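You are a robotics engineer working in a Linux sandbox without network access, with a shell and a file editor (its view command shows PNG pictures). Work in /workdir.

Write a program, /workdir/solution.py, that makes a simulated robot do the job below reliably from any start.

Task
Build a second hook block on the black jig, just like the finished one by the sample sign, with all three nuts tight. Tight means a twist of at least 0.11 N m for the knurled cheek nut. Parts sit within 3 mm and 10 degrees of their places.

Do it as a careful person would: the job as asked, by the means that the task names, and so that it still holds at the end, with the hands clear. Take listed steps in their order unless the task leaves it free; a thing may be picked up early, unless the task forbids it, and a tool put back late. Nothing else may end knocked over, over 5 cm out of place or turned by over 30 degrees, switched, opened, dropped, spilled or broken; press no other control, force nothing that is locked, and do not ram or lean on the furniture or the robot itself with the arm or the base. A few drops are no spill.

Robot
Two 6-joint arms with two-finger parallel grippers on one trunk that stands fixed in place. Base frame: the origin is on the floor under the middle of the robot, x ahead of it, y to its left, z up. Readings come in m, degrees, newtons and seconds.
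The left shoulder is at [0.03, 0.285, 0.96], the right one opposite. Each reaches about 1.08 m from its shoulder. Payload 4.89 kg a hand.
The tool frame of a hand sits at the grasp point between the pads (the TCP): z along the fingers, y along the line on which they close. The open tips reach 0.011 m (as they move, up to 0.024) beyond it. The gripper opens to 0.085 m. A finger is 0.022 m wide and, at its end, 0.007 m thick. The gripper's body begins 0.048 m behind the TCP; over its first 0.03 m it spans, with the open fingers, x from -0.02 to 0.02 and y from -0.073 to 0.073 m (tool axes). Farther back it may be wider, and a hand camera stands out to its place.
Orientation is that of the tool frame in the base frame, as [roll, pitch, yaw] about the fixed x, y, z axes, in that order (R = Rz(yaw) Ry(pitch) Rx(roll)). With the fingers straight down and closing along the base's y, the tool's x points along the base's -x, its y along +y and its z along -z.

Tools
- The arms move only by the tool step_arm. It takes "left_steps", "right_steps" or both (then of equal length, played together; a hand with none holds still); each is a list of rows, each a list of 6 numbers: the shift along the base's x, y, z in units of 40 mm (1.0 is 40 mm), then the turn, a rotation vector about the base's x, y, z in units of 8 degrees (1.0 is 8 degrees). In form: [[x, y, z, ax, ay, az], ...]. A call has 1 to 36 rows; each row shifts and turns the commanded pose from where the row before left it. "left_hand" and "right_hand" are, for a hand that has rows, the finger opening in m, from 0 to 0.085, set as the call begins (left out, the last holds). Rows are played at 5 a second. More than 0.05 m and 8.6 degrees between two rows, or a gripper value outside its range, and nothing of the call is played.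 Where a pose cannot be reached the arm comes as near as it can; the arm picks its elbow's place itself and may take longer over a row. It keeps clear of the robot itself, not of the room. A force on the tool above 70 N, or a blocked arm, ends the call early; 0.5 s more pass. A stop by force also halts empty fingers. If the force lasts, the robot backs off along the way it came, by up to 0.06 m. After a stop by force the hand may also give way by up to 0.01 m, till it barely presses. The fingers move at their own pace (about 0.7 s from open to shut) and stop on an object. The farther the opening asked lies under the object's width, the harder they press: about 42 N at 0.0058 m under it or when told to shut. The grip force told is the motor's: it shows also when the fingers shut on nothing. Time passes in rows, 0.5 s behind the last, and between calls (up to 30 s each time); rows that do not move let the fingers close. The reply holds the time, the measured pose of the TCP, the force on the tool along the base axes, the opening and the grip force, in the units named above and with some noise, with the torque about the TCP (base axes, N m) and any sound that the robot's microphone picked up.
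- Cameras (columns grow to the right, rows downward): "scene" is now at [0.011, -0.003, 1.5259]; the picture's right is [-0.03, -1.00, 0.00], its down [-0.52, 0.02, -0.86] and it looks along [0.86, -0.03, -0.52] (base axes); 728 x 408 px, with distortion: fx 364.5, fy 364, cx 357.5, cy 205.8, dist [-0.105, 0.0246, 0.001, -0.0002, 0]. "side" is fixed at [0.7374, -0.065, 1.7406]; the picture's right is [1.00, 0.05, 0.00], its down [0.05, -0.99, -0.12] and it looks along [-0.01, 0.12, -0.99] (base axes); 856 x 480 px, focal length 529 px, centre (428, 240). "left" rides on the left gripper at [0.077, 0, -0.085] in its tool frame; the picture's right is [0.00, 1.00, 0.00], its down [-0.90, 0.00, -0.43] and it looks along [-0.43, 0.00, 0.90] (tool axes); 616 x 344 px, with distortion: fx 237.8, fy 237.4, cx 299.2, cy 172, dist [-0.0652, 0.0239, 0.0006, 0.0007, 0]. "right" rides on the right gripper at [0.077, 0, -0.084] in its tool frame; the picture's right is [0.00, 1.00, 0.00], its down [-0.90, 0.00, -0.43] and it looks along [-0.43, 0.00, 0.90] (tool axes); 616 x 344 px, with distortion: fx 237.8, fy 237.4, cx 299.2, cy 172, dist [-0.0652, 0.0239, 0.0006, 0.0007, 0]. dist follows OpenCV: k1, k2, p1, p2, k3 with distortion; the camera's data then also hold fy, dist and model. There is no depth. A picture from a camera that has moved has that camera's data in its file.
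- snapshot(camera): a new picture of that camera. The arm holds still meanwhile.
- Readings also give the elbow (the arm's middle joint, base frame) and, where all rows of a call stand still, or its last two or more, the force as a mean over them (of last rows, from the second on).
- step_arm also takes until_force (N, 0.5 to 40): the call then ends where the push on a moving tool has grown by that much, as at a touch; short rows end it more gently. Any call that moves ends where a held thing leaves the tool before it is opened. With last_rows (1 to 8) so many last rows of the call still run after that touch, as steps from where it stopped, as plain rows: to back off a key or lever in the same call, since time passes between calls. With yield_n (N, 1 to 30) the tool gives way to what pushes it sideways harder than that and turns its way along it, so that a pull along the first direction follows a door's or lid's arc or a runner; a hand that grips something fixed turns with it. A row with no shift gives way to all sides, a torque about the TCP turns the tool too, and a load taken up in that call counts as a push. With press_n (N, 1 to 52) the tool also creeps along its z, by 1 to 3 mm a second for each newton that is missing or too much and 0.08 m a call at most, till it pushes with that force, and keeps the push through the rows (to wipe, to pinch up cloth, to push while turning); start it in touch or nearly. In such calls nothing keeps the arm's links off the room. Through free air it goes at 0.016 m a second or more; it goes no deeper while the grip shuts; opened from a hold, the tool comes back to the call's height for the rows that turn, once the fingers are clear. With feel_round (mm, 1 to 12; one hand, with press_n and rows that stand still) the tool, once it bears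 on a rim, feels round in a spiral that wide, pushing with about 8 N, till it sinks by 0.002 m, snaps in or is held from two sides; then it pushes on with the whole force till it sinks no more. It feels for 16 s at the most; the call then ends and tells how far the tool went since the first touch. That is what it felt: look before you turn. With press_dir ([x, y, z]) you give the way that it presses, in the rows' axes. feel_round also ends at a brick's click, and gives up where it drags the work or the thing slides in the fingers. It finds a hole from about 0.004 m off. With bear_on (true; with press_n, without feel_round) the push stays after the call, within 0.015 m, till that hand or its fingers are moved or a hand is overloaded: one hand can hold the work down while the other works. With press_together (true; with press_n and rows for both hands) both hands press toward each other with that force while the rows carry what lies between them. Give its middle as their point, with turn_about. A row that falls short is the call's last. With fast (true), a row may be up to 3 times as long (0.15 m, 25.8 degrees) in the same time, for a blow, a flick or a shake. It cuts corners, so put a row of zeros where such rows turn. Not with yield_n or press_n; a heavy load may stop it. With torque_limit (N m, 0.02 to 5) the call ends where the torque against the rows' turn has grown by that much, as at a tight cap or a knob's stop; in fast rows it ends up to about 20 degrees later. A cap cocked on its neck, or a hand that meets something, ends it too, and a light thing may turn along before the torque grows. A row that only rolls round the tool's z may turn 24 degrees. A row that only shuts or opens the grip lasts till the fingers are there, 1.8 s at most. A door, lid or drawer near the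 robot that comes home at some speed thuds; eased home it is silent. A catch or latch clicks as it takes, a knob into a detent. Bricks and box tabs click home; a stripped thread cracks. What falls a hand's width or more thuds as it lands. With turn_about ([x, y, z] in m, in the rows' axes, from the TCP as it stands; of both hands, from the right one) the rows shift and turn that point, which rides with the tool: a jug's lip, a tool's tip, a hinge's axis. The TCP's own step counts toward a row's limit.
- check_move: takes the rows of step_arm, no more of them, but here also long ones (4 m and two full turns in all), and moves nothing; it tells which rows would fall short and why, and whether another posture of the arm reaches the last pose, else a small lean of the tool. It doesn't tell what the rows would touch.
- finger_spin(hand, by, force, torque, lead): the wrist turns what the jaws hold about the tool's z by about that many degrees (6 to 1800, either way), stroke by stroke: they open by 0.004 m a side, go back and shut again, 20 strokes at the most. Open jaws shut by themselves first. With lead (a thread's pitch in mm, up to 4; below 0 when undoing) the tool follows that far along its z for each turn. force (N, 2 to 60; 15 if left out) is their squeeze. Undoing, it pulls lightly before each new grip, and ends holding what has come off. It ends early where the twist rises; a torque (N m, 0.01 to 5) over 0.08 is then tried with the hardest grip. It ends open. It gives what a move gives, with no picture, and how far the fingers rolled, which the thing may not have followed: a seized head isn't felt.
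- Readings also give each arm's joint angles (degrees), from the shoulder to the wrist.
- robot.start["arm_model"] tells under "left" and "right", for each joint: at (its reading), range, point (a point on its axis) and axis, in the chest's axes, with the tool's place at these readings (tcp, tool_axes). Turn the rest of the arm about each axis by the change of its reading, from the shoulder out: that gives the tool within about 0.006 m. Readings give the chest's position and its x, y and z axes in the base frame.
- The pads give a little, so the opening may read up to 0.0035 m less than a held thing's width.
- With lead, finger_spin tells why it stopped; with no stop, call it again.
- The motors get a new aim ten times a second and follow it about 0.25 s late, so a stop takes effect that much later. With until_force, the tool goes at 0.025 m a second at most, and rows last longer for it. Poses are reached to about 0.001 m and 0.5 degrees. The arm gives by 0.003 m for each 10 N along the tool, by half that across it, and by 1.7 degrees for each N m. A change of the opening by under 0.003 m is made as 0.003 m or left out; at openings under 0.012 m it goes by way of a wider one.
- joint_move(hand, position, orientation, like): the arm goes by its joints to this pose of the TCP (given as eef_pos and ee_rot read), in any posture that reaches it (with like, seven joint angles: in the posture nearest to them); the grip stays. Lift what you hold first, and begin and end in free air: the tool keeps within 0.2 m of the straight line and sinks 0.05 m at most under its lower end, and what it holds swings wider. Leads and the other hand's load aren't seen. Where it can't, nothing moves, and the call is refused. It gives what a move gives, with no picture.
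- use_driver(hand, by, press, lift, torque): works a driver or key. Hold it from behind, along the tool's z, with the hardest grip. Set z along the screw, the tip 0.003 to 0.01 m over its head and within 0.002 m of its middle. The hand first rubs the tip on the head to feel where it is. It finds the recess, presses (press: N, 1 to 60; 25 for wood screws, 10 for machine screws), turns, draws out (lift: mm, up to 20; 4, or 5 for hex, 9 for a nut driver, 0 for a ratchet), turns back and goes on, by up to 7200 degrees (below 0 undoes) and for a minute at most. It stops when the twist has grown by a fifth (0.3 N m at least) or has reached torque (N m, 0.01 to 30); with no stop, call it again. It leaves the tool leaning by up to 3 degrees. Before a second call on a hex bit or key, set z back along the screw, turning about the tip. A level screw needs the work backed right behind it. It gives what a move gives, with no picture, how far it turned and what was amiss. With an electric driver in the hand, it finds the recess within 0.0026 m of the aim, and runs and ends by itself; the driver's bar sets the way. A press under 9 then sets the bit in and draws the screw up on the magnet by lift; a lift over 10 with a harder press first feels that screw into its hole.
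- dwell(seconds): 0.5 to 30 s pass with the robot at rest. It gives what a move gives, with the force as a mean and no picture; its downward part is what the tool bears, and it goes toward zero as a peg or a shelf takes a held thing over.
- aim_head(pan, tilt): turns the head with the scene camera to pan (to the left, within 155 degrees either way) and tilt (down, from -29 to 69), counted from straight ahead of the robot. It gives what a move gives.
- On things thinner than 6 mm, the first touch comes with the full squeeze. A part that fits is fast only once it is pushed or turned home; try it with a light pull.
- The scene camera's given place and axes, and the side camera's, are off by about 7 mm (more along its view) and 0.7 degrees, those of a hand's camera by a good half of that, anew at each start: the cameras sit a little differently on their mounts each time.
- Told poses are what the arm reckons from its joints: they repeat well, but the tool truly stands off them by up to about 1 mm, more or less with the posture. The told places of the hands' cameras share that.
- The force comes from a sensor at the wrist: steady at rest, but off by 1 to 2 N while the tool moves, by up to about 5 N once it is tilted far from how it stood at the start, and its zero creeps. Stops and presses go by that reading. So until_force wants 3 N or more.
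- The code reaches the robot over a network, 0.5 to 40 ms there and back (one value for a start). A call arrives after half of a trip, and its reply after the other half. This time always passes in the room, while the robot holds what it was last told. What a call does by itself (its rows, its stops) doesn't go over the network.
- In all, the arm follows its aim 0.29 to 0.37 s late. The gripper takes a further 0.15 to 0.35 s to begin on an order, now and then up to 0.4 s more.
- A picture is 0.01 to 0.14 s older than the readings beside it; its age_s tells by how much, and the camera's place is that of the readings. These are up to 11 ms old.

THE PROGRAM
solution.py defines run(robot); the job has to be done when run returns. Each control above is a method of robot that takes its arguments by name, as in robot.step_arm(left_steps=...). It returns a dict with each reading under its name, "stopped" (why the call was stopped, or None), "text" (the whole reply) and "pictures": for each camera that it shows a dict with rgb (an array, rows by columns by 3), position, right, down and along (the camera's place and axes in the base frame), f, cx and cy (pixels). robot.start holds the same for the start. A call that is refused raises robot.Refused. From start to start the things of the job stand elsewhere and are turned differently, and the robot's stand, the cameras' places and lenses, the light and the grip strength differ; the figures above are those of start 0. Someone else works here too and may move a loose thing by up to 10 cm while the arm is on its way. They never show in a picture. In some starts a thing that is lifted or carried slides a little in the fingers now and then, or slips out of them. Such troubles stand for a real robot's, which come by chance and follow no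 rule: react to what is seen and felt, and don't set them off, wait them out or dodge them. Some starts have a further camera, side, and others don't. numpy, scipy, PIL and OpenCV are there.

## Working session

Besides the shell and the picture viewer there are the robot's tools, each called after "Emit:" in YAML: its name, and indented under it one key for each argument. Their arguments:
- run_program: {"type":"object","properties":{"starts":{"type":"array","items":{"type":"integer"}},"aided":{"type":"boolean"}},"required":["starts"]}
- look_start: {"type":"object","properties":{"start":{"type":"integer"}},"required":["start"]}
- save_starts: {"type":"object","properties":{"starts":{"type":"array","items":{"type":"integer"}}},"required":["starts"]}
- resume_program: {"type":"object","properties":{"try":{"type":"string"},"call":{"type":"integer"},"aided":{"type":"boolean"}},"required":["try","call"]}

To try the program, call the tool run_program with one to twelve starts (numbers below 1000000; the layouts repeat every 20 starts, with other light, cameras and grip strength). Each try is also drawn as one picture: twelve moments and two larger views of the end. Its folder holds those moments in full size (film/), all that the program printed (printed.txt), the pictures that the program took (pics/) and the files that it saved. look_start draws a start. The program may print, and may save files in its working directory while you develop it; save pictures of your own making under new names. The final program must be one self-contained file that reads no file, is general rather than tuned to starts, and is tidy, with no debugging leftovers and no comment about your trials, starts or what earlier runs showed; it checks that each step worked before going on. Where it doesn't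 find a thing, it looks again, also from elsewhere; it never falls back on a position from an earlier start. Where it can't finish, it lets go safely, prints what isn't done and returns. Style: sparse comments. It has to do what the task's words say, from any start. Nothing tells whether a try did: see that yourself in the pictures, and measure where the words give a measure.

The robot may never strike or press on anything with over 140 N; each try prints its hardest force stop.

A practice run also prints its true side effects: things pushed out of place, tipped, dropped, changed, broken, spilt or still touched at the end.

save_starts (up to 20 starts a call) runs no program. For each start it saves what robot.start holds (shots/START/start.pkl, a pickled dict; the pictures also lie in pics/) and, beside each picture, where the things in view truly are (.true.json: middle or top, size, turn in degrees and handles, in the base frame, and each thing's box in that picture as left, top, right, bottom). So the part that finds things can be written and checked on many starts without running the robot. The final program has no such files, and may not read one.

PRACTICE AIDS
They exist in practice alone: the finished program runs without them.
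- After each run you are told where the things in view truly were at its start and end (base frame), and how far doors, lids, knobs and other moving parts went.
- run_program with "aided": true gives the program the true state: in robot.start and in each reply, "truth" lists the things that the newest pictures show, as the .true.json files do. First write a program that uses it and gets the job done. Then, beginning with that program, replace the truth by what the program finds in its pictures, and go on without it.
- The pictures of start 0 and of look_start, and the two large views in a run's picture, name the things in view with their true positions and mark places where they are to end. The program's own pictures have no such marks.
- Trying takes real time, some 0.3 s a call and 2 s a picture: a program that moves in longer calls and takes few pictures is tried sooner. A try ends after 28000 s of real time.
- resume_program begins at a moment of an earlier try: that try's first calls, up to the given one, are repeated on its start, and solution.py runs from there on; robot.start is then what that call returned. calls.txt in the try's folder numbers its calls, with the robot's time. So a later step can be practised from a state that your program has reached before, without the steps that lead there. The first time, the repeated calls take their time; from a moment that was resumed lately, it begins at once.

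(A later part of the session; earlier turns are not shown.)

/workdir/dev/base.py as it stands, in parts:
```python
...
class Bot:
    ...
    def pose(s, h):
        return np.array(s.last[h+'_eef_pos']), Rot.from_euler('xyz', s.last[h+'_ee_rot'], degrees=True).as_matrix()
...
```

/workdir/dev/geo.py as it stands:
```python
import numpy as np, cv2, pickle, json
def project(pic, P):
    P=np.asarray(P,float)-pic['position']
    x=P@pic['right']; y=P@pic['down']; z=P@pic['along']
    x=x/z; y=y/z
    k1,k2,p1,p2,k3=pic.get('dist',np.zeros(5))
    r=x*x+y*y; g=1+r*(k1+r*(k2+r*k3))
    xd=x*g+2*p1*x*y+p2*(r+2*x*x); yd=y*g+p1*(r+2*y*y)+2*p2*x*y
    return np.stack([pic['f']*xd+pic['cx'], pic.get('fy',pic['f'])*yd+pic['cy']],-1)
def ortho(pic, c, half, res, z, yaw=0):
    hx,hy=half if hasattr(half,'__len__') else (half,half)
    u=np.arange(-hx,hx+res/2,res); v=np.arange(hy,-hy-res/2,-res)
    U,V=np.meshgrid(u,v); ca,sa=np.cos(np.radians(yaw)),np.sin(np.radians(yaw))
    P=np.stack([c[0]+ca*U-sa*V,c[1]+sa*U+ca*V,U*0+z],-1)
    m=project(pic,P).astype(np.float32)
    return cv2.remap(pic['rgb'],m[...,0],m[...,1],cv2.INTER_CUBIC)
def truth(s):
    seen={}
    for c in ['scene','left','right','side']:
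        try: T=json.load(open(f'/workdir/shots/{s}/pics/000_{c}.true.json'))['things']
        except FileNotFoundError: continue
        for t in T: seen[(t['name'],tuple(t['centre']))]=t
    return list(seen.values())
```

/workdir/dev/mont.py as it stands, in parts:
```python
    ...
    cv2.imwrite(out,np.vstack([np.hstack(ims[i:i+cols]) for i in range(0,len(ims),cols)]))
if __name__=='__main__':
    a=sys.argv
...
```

View /workdir/view/m.png

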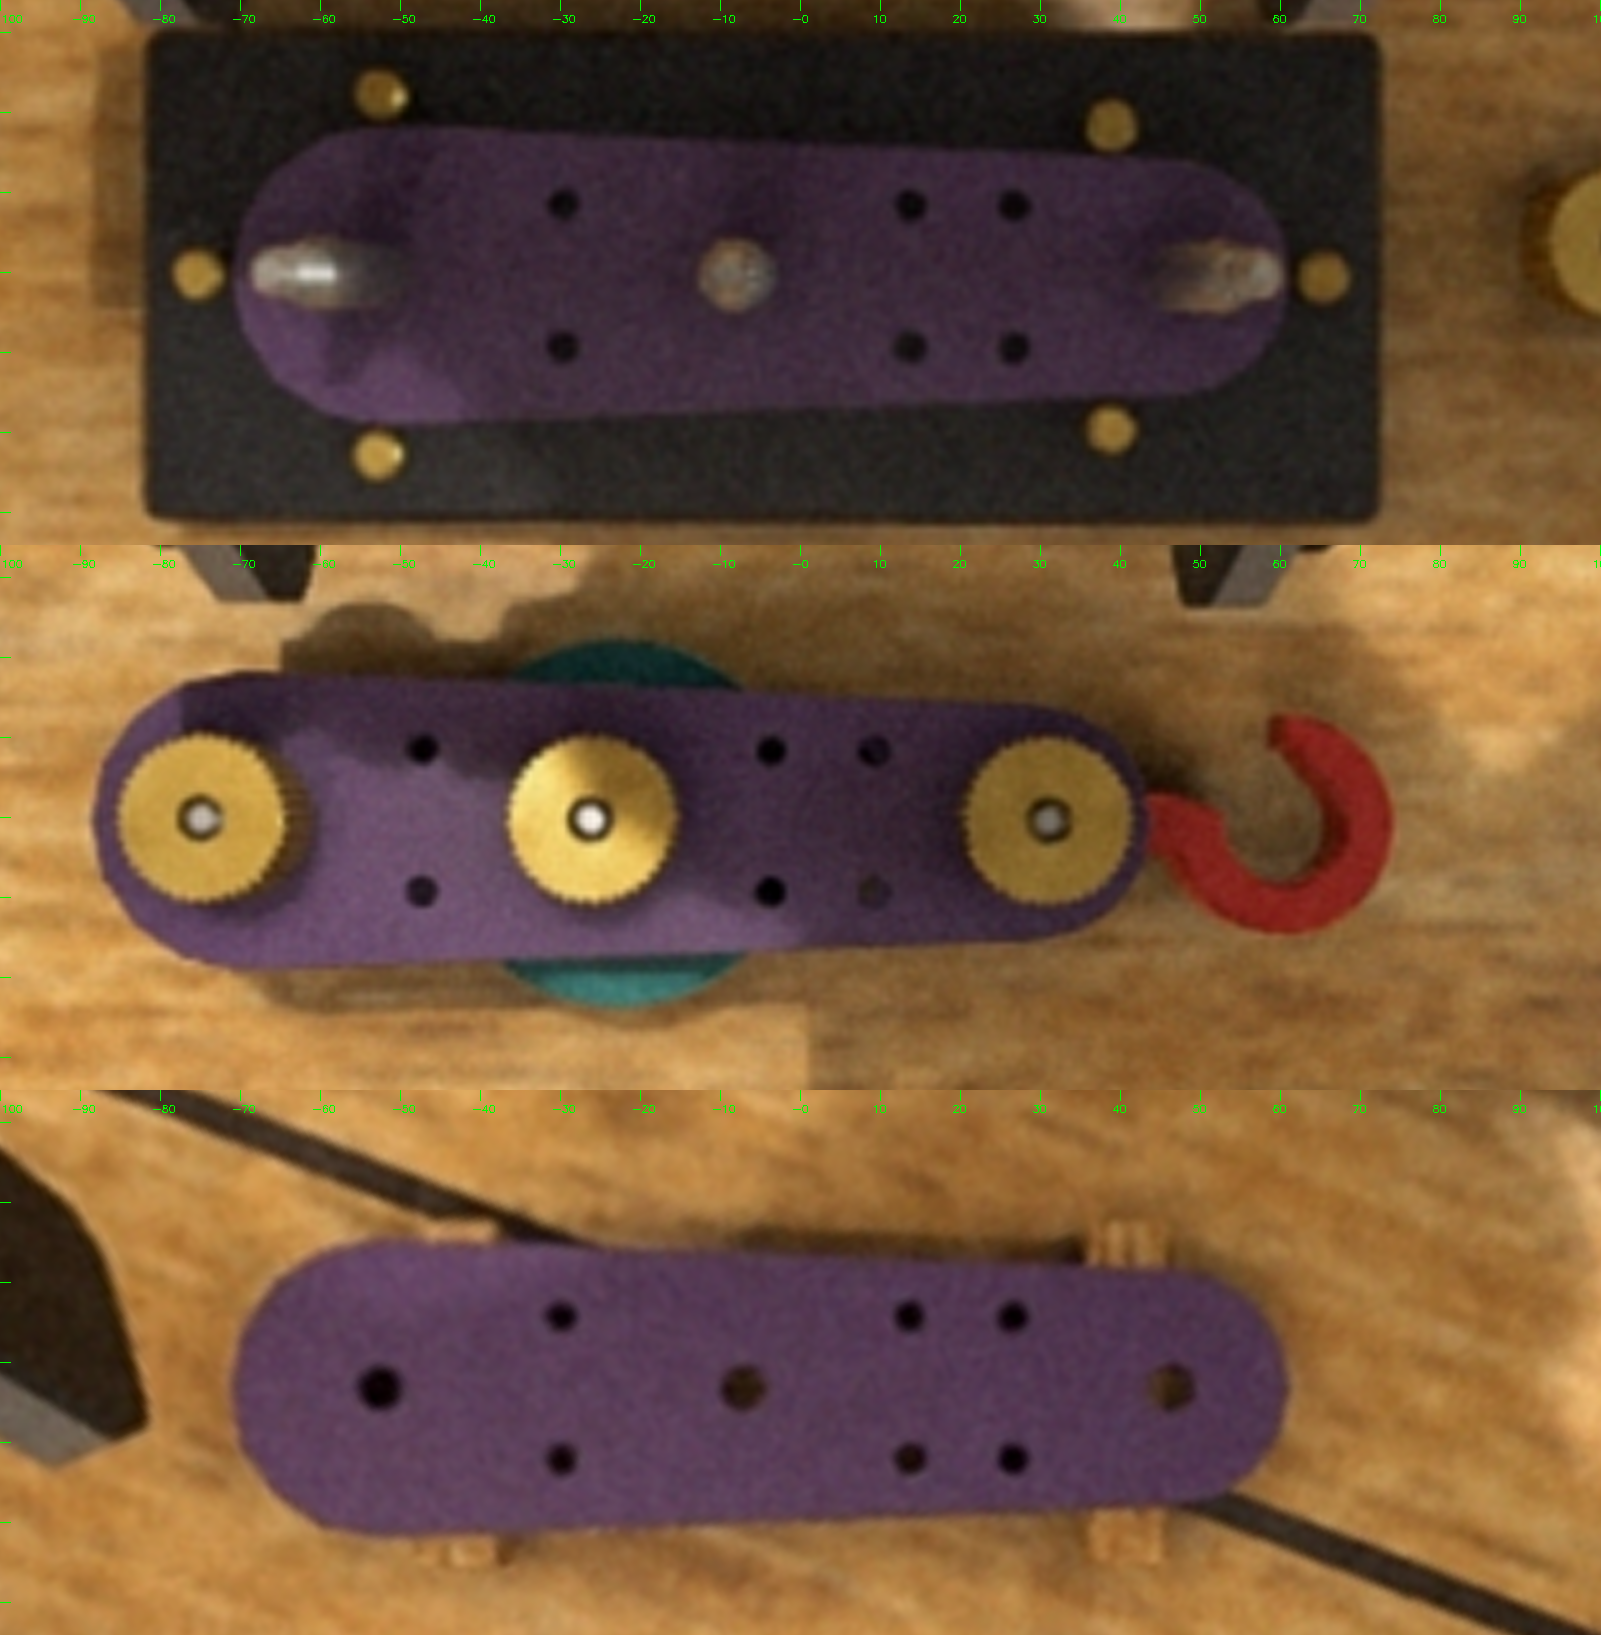

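```bash
cd /workdir; cat > /tmp/ba.py <<'E'
import sys,glob; sys.path.insert(0,'/workdir/dev')
from geo import *
from scipy.spatial.transform import Rotation as Rot
from scipy.optimize import least_squares
from scipy.ndimage import map_coordinates
L=lambda f:pickle.load(open(f,'rb'))
def corr(pic,c):
    A=np.array([pic['right'],pic['down'],pic['along']]).T
    q=dict(pic); q['position']=pic['position']+A@c[:3]*1e-3
    A=A@Rot.from_rotvec(c[3:6],degrees=True).as_matrix(); q['right'],q['down'],q['along']=A.T
    return q
def arc(cx,cy,z,r,a0=0,a1=360,n=16):
    a=np.radians(a0+(np.arange(n)+.5)/n*(a1-a0))
    return np.c_[cx+r*np.cos(a),cy+r*np.sin(a),z+0*a],np.c_[-np.sin(a),np.cos(a),0*a]
def seg(p,q,n):
    p,q=np.array(p,float),np.array(q,float); t=(np.arange(n)[:,None]+.5)/n
    return p+t*(q-p),np.tile((q-p)/np.linalg.norm(q-p),(n,1))
D=dict(r1=19,r2=15,h1=-25,h2=19,h3=32,hv=9,hr=2,p0=-71,p1=-48,p1v=23,p2=44.5,p2v=19.3,p3=71,pz=2,pr=3,ja=-80,jb=80,jv=32,jz=-2,u0=-48,u1=-2,u2=52,tr=2.5,br=4,tz=36,c1=-48)
def model(d,cam):
    C=[arc(d['c1'],0,0,d['r1'],88,272,30),arc(52,0,0,d['r2'],-88,88,24)]
    for s in (1,-1):
        C.append(seg((d['c1']+.04*d['r1'],s*d['r1'],0),(52+.04*d['r2'],s*d['r2'],0),40))
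        for h in ('h1','h2','h3'): C.append(arc(d[h],s*d['hv'],0,d['hr'],n=10))
        C.append(seg((-76,s*d['jv'],d['jz']),(76,s*d['jv'],d['jz']),30))
    for k in ('ja','jb'): C.append(seg((d[k],-28,d['jz']),(d[k],28,d['jz']),12))
    for u,v in [(d['p0'],0),(d['p3'],0),(d['p1'],d['p1v']),(d['p1'],-d['p1v']),(d['p2'],d['p2v']),(d['p2'],-d['p2v'])]:
        a=np.degrees(np.arctan2(v-cam[1],u-cam[0])); C.append(arc(u,v,d['pz'],d['pr'],a-100,a+100,10))
    for k in ('u0','u1','u2'):
        u=d[k]; a=np.arctan2(-cam[1],u-cam[0]); n=np.array([-np.sin(a),np.cos(a)])
        for s in (1,-1):
            C.append(seg((u+s*n[0]*d['tr'],s*n[1]*d['tr'],27),(u+s*n[0]*d['tr'],s*n[1]*d['tr'],34),6))
            C.append(seg((u+s*n[0]*d['br'],s*n[1]*d['br'],8),(u+s*n[0]*d['br'],s*n[1]*d['br'],19),6))
        C.append(arc(u,0,d['tz'],1.8,np.degrees(a)-50,np.degrees(a)+50,4))
    return np.vstack([c[0] for c in C])*1e-3,np.vstack([c[1] for c in C])
def place(P,T,pose):
    R=Rot.from_euler('z',pose[3],degrees=True).as_matrix()
    return P@R.T+pose[:3]*1e-3,T@R.T
def edges(pic,P,T,reach):
    px=project(pic,P); t=project(pic,P+T*1e-4)-px; t/=np.linalg.norm(t,axis=1)[:,None]; n=np.c_[-t[:,1],t[:,0]]
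    s=np.arange(-reach-1,reach+1.01,0.25)
    q=px[:,None]+s[None,:,None]*n[:,None]
    prof=np.stack([map_coordinates(pic['im'][...,k],[q[...,1],q[...,0]],order=3,mode='nearest') for k in range(3)],-1)
    g=np.linalg.norm(prof[:,4:]-prof[:,:-4],axis=2); s=s[2:-2]
    pk=(g[:,1:-1]>=g[:,:-2])&(g[:,1:-1]>g[:,2:])
    sc=g[:,1:-1]*pk*np.exp(-.5*(s[1:-1]/reach)**2); i=sc.argmax(1)+1; r=np.arange(len(P))
    a,b,c=g[r,i-1],g[r,i],g[r,i+1]; off=s[i]+0.25*0.5*(a-c)/np.minimum(a-2*b+c,-1e-6)
    w=(sc.max(1)>0)*b/(b+10)*((px>3).all(1)&(px<[612,340]).all(1))
    return px+np.clip(off,-reach-1,reach+1)[:,None]*n,n,w
if __name__=='__main__':
    fs=sorted(glob.glob('/workdir/runs/004_start2/*cal.pkl'))+sorted(glob.glob('/workdir/runs/003_start2/*jig*.pkl'))
    pics=[L(f) for f in fs]
    for p in pics: p['im']=cv2.GaussianBlur(p['rgb'].astype(np.float32),(0,0),0.6)
    keys=[k for k in D if k!='c1']
    def local(pic,pose): return Rot.from_euler('z',pose[3],degrees=True).as_matrix().T@(pic['position']*1e3-pose[:3])
    pose0=np.array([752,-68,776,-135.]); obs=[]
    for p in pics:
        best=None; P0,T0=model(D,local(p,pose0))
        gx=[cv2.Sobel(p['im'],-1,1,0),cv2.Sobel(p['im'],-1,0,1)]; G=np.sqrt((gx[0]**2+gx[1]**2).sum(2)); G=G/(G+80)
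        for dx in np.arange(-9,9.1,.7):
            for dy in np.arange(-9,9.1,.7):
                ps=pose0+[dx,dy,0,0]; px=project(p,place(P0,T0,ps)[0]); s=map_coordinates(G,px.T[::-1],order=1).mean()
                if best is None or s>best[0]: best=(s,ps)
        ps=best[1]
        for reach in (3,2,1.5):
            e,n,w=edges(p,*place(P0,T0,ps),reach)
            ps=least_squares(lambda x:((project(p,place(P0,T0,x)[0])-e)*n).sum(1)*w,ps,loss='cauchy',f_scale=.4).x
        obs.append(edges(p,*place(P0,T0,ps),1.5)); print(ps.round(2))
    x=np.r_[np.zeros(6),pose0,[D[k] for k in keys]]
    def geom(x,p):
        d=dict(D); d.update(zip(keys,x[10:])); return place(*model(d,local(p,pose0)),x[6:10])
    def res(x):
        return np.concatenate([((project(corr(p,x),geom(x,p)[0])-e)*n).sum(1)*w for p,(e,n,w) in zip(pics,obs)])
    for it in range(3):
        x=least_squares(res,x,loss='cauchy',f_scale=.3,max_nfev=15).x
        obs=[edges(corr(p,x),*geom(x,p),1.5) for p in pics]
    print(x[:10].round(2)); print({k:round(float(v),2) for k,v in zip(keys,x[10:])}); print('med',np.median(abs(res(x))))
    for p,(e,n,w) in zip(pics,obs):
        f=lambda d:((project(corr(p,x),geom(x+np.r_[np.zeros(6),d,np.zeros(len(keys))],p)[0])-e)*n).sum(1)*w
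        print(least_squares(f,np.zeros(4),loss='cauchy',f_scale=.3).x.round(2))
    np.save('/tmp/x.npy',x)
E
time python3 /tmp/ba.py
```

```text
[ 756.1   -64.83  772.08 -135.02]
[ 756.38  -64.89  772.72 -135.  ]
[ 756.79  -68.52  772.88 -135.18]
[ 754.26  -71.61  772.84 -135.29]
[ 756.45  -64.95  772.74 -135.05]
[ 753.08  -62.24  773.33 -135.34]
[ 749.52  -62.78  773.11 -135.25]
[ 747.13  -65.68  773.3  -135.24]
[ 749.38  -62.73  772.77 -135.27]
[ 756.46  -64.45  772.85 -135.23]
[ 757.2   -65.35  773.6  -135.22]
[ 755.4   -63.78  772.47 -135.16]
[ 756.24  -64.74  772.46 -135.02]
[ 756.1   -65.15  771.81 -135.16]
[ 755.22  -64.14  772.39 -135.16]
[ 757.26  -65.62  774.05 -135.28]
[ 756.4   -65.21  771.76 -135.02]
[-5.5100e+00 -1.0100e+00 -2.6500e+00 -2.8000e-01  2.3000e-01 -1.4000e-01
  7.5185e+02 -6.7180e+01  7.7619e+02 -1.3501e+02]
{'r1': 18.89, 'r2': 14.73, 'h1': -25.13, 'h2': 19.01, 'h3': 32.08, 'hv': 9.03, 'hr': 2.02, 'p0': -71.09, 'p1': -48.26, 'p1v': 22.75, 'p2': 44.12, 'p2v': 19.09, 'p3': 70.79, 'pz': 1.69, 'pr': 2.51, 'ja': -80.19, 'jb': 80.08, 'jv': 32.11, 'jz': -3.95, 'u0': -48.27, 'u1': -2.12, 'u2': 52.08, 'tr': 2.52, 'br': 4.0, 'tz': 36.08}
med 0.1502374871250315
[ 0.05 -0.05 -0.4   0.08]
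[-0.1   0.04  0.03  0.03]
[-0.01  0.    0.26  0.01]
[-0.02 -0.11  0.39 -0.01]
[-0.01  0.    0.    0.02]
[-0.08  0.12  0.11 -0.07]
[ 0.03 -0.05  0.39 -0.01]
[0.01 0.04 0.19 0.  ]
[ 0.01 -0.13  0.08 -0.04]
[0.07 0.02 0.   0.02]
[ 0.12 -0.01 -0.19  0.02]
[-0.1   0.19  0.39 -0.04]
[ 0.01  0.07 -0.05  0.08]
[ 0.08 -0.21 -0.61  0.03]
[-0.16 -0.27  0.29 -0.02]
[ 0.2  -0.18 -0.29 -0.1 ]
[ 0.27 -0.19 -0.52  0.05]
real	0m12.397s
user	0m13.872s
sys	0m0.160s
```

```bash
cd /workdir; ls runs/004_start2/pics | head -4; cat > /tmp/a.py <<'E'
import sys; sys.path.insert(0,'/tmp')
from ba import *
x=np.load('/tmp/x.npy')
def grid(im,half,res,step=0.005):
    im=im[:,:,::-1].copy(); hx,hy=half
    for u in np.arange(-0.1,0.101,step):
        x=int(round((u+hx)/res))
        cv2.putText(im,f'{u*1000:.0f}',(x-8,12),0,0.35,(0,255,0))
        for v in np.arange(-0.1,0.101,step):
            cv2.circle(im,(x,int(round((hy-v)/res))),1,(0,255,0) if abs(u*v)>1e-9 else (255,255,0),-1)
    return im
r=0.0001; R='runs/003_start2/'
def o(f,c,z,yaw=0,h=(0.028,0.025)): return grid(ortho(corr(L(glob.glob(R+f+'*')[0]),x),c,h,r,z,yaw),h,r)
H=(0.04205,0.025)
rows=[[o('031',(0.873,0.143),.768,-19,H),o('027',(0.873,0.143),.768,-19,H)],
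[o('026',(0.93,0.079),.776),o('026',(0.93,0.079),.784),o('017',(0.864,0.046),.776)],
[o('031',(0.95,0.184),.768),o('010',(0.646,-0.015),.770),o('019',(0.864,0.046),.784)]]
rows=[np.hstack(q) for q in rows]; w=min(q.shape[1] for q in rows)
cv2.imwrite('view/m.png',np.vstack([q[:,:w] for q in rows]))
E
python3 /tmp/a.py
```

```text
000_left.json
000_left.png
000_right.json
000_right.png
```

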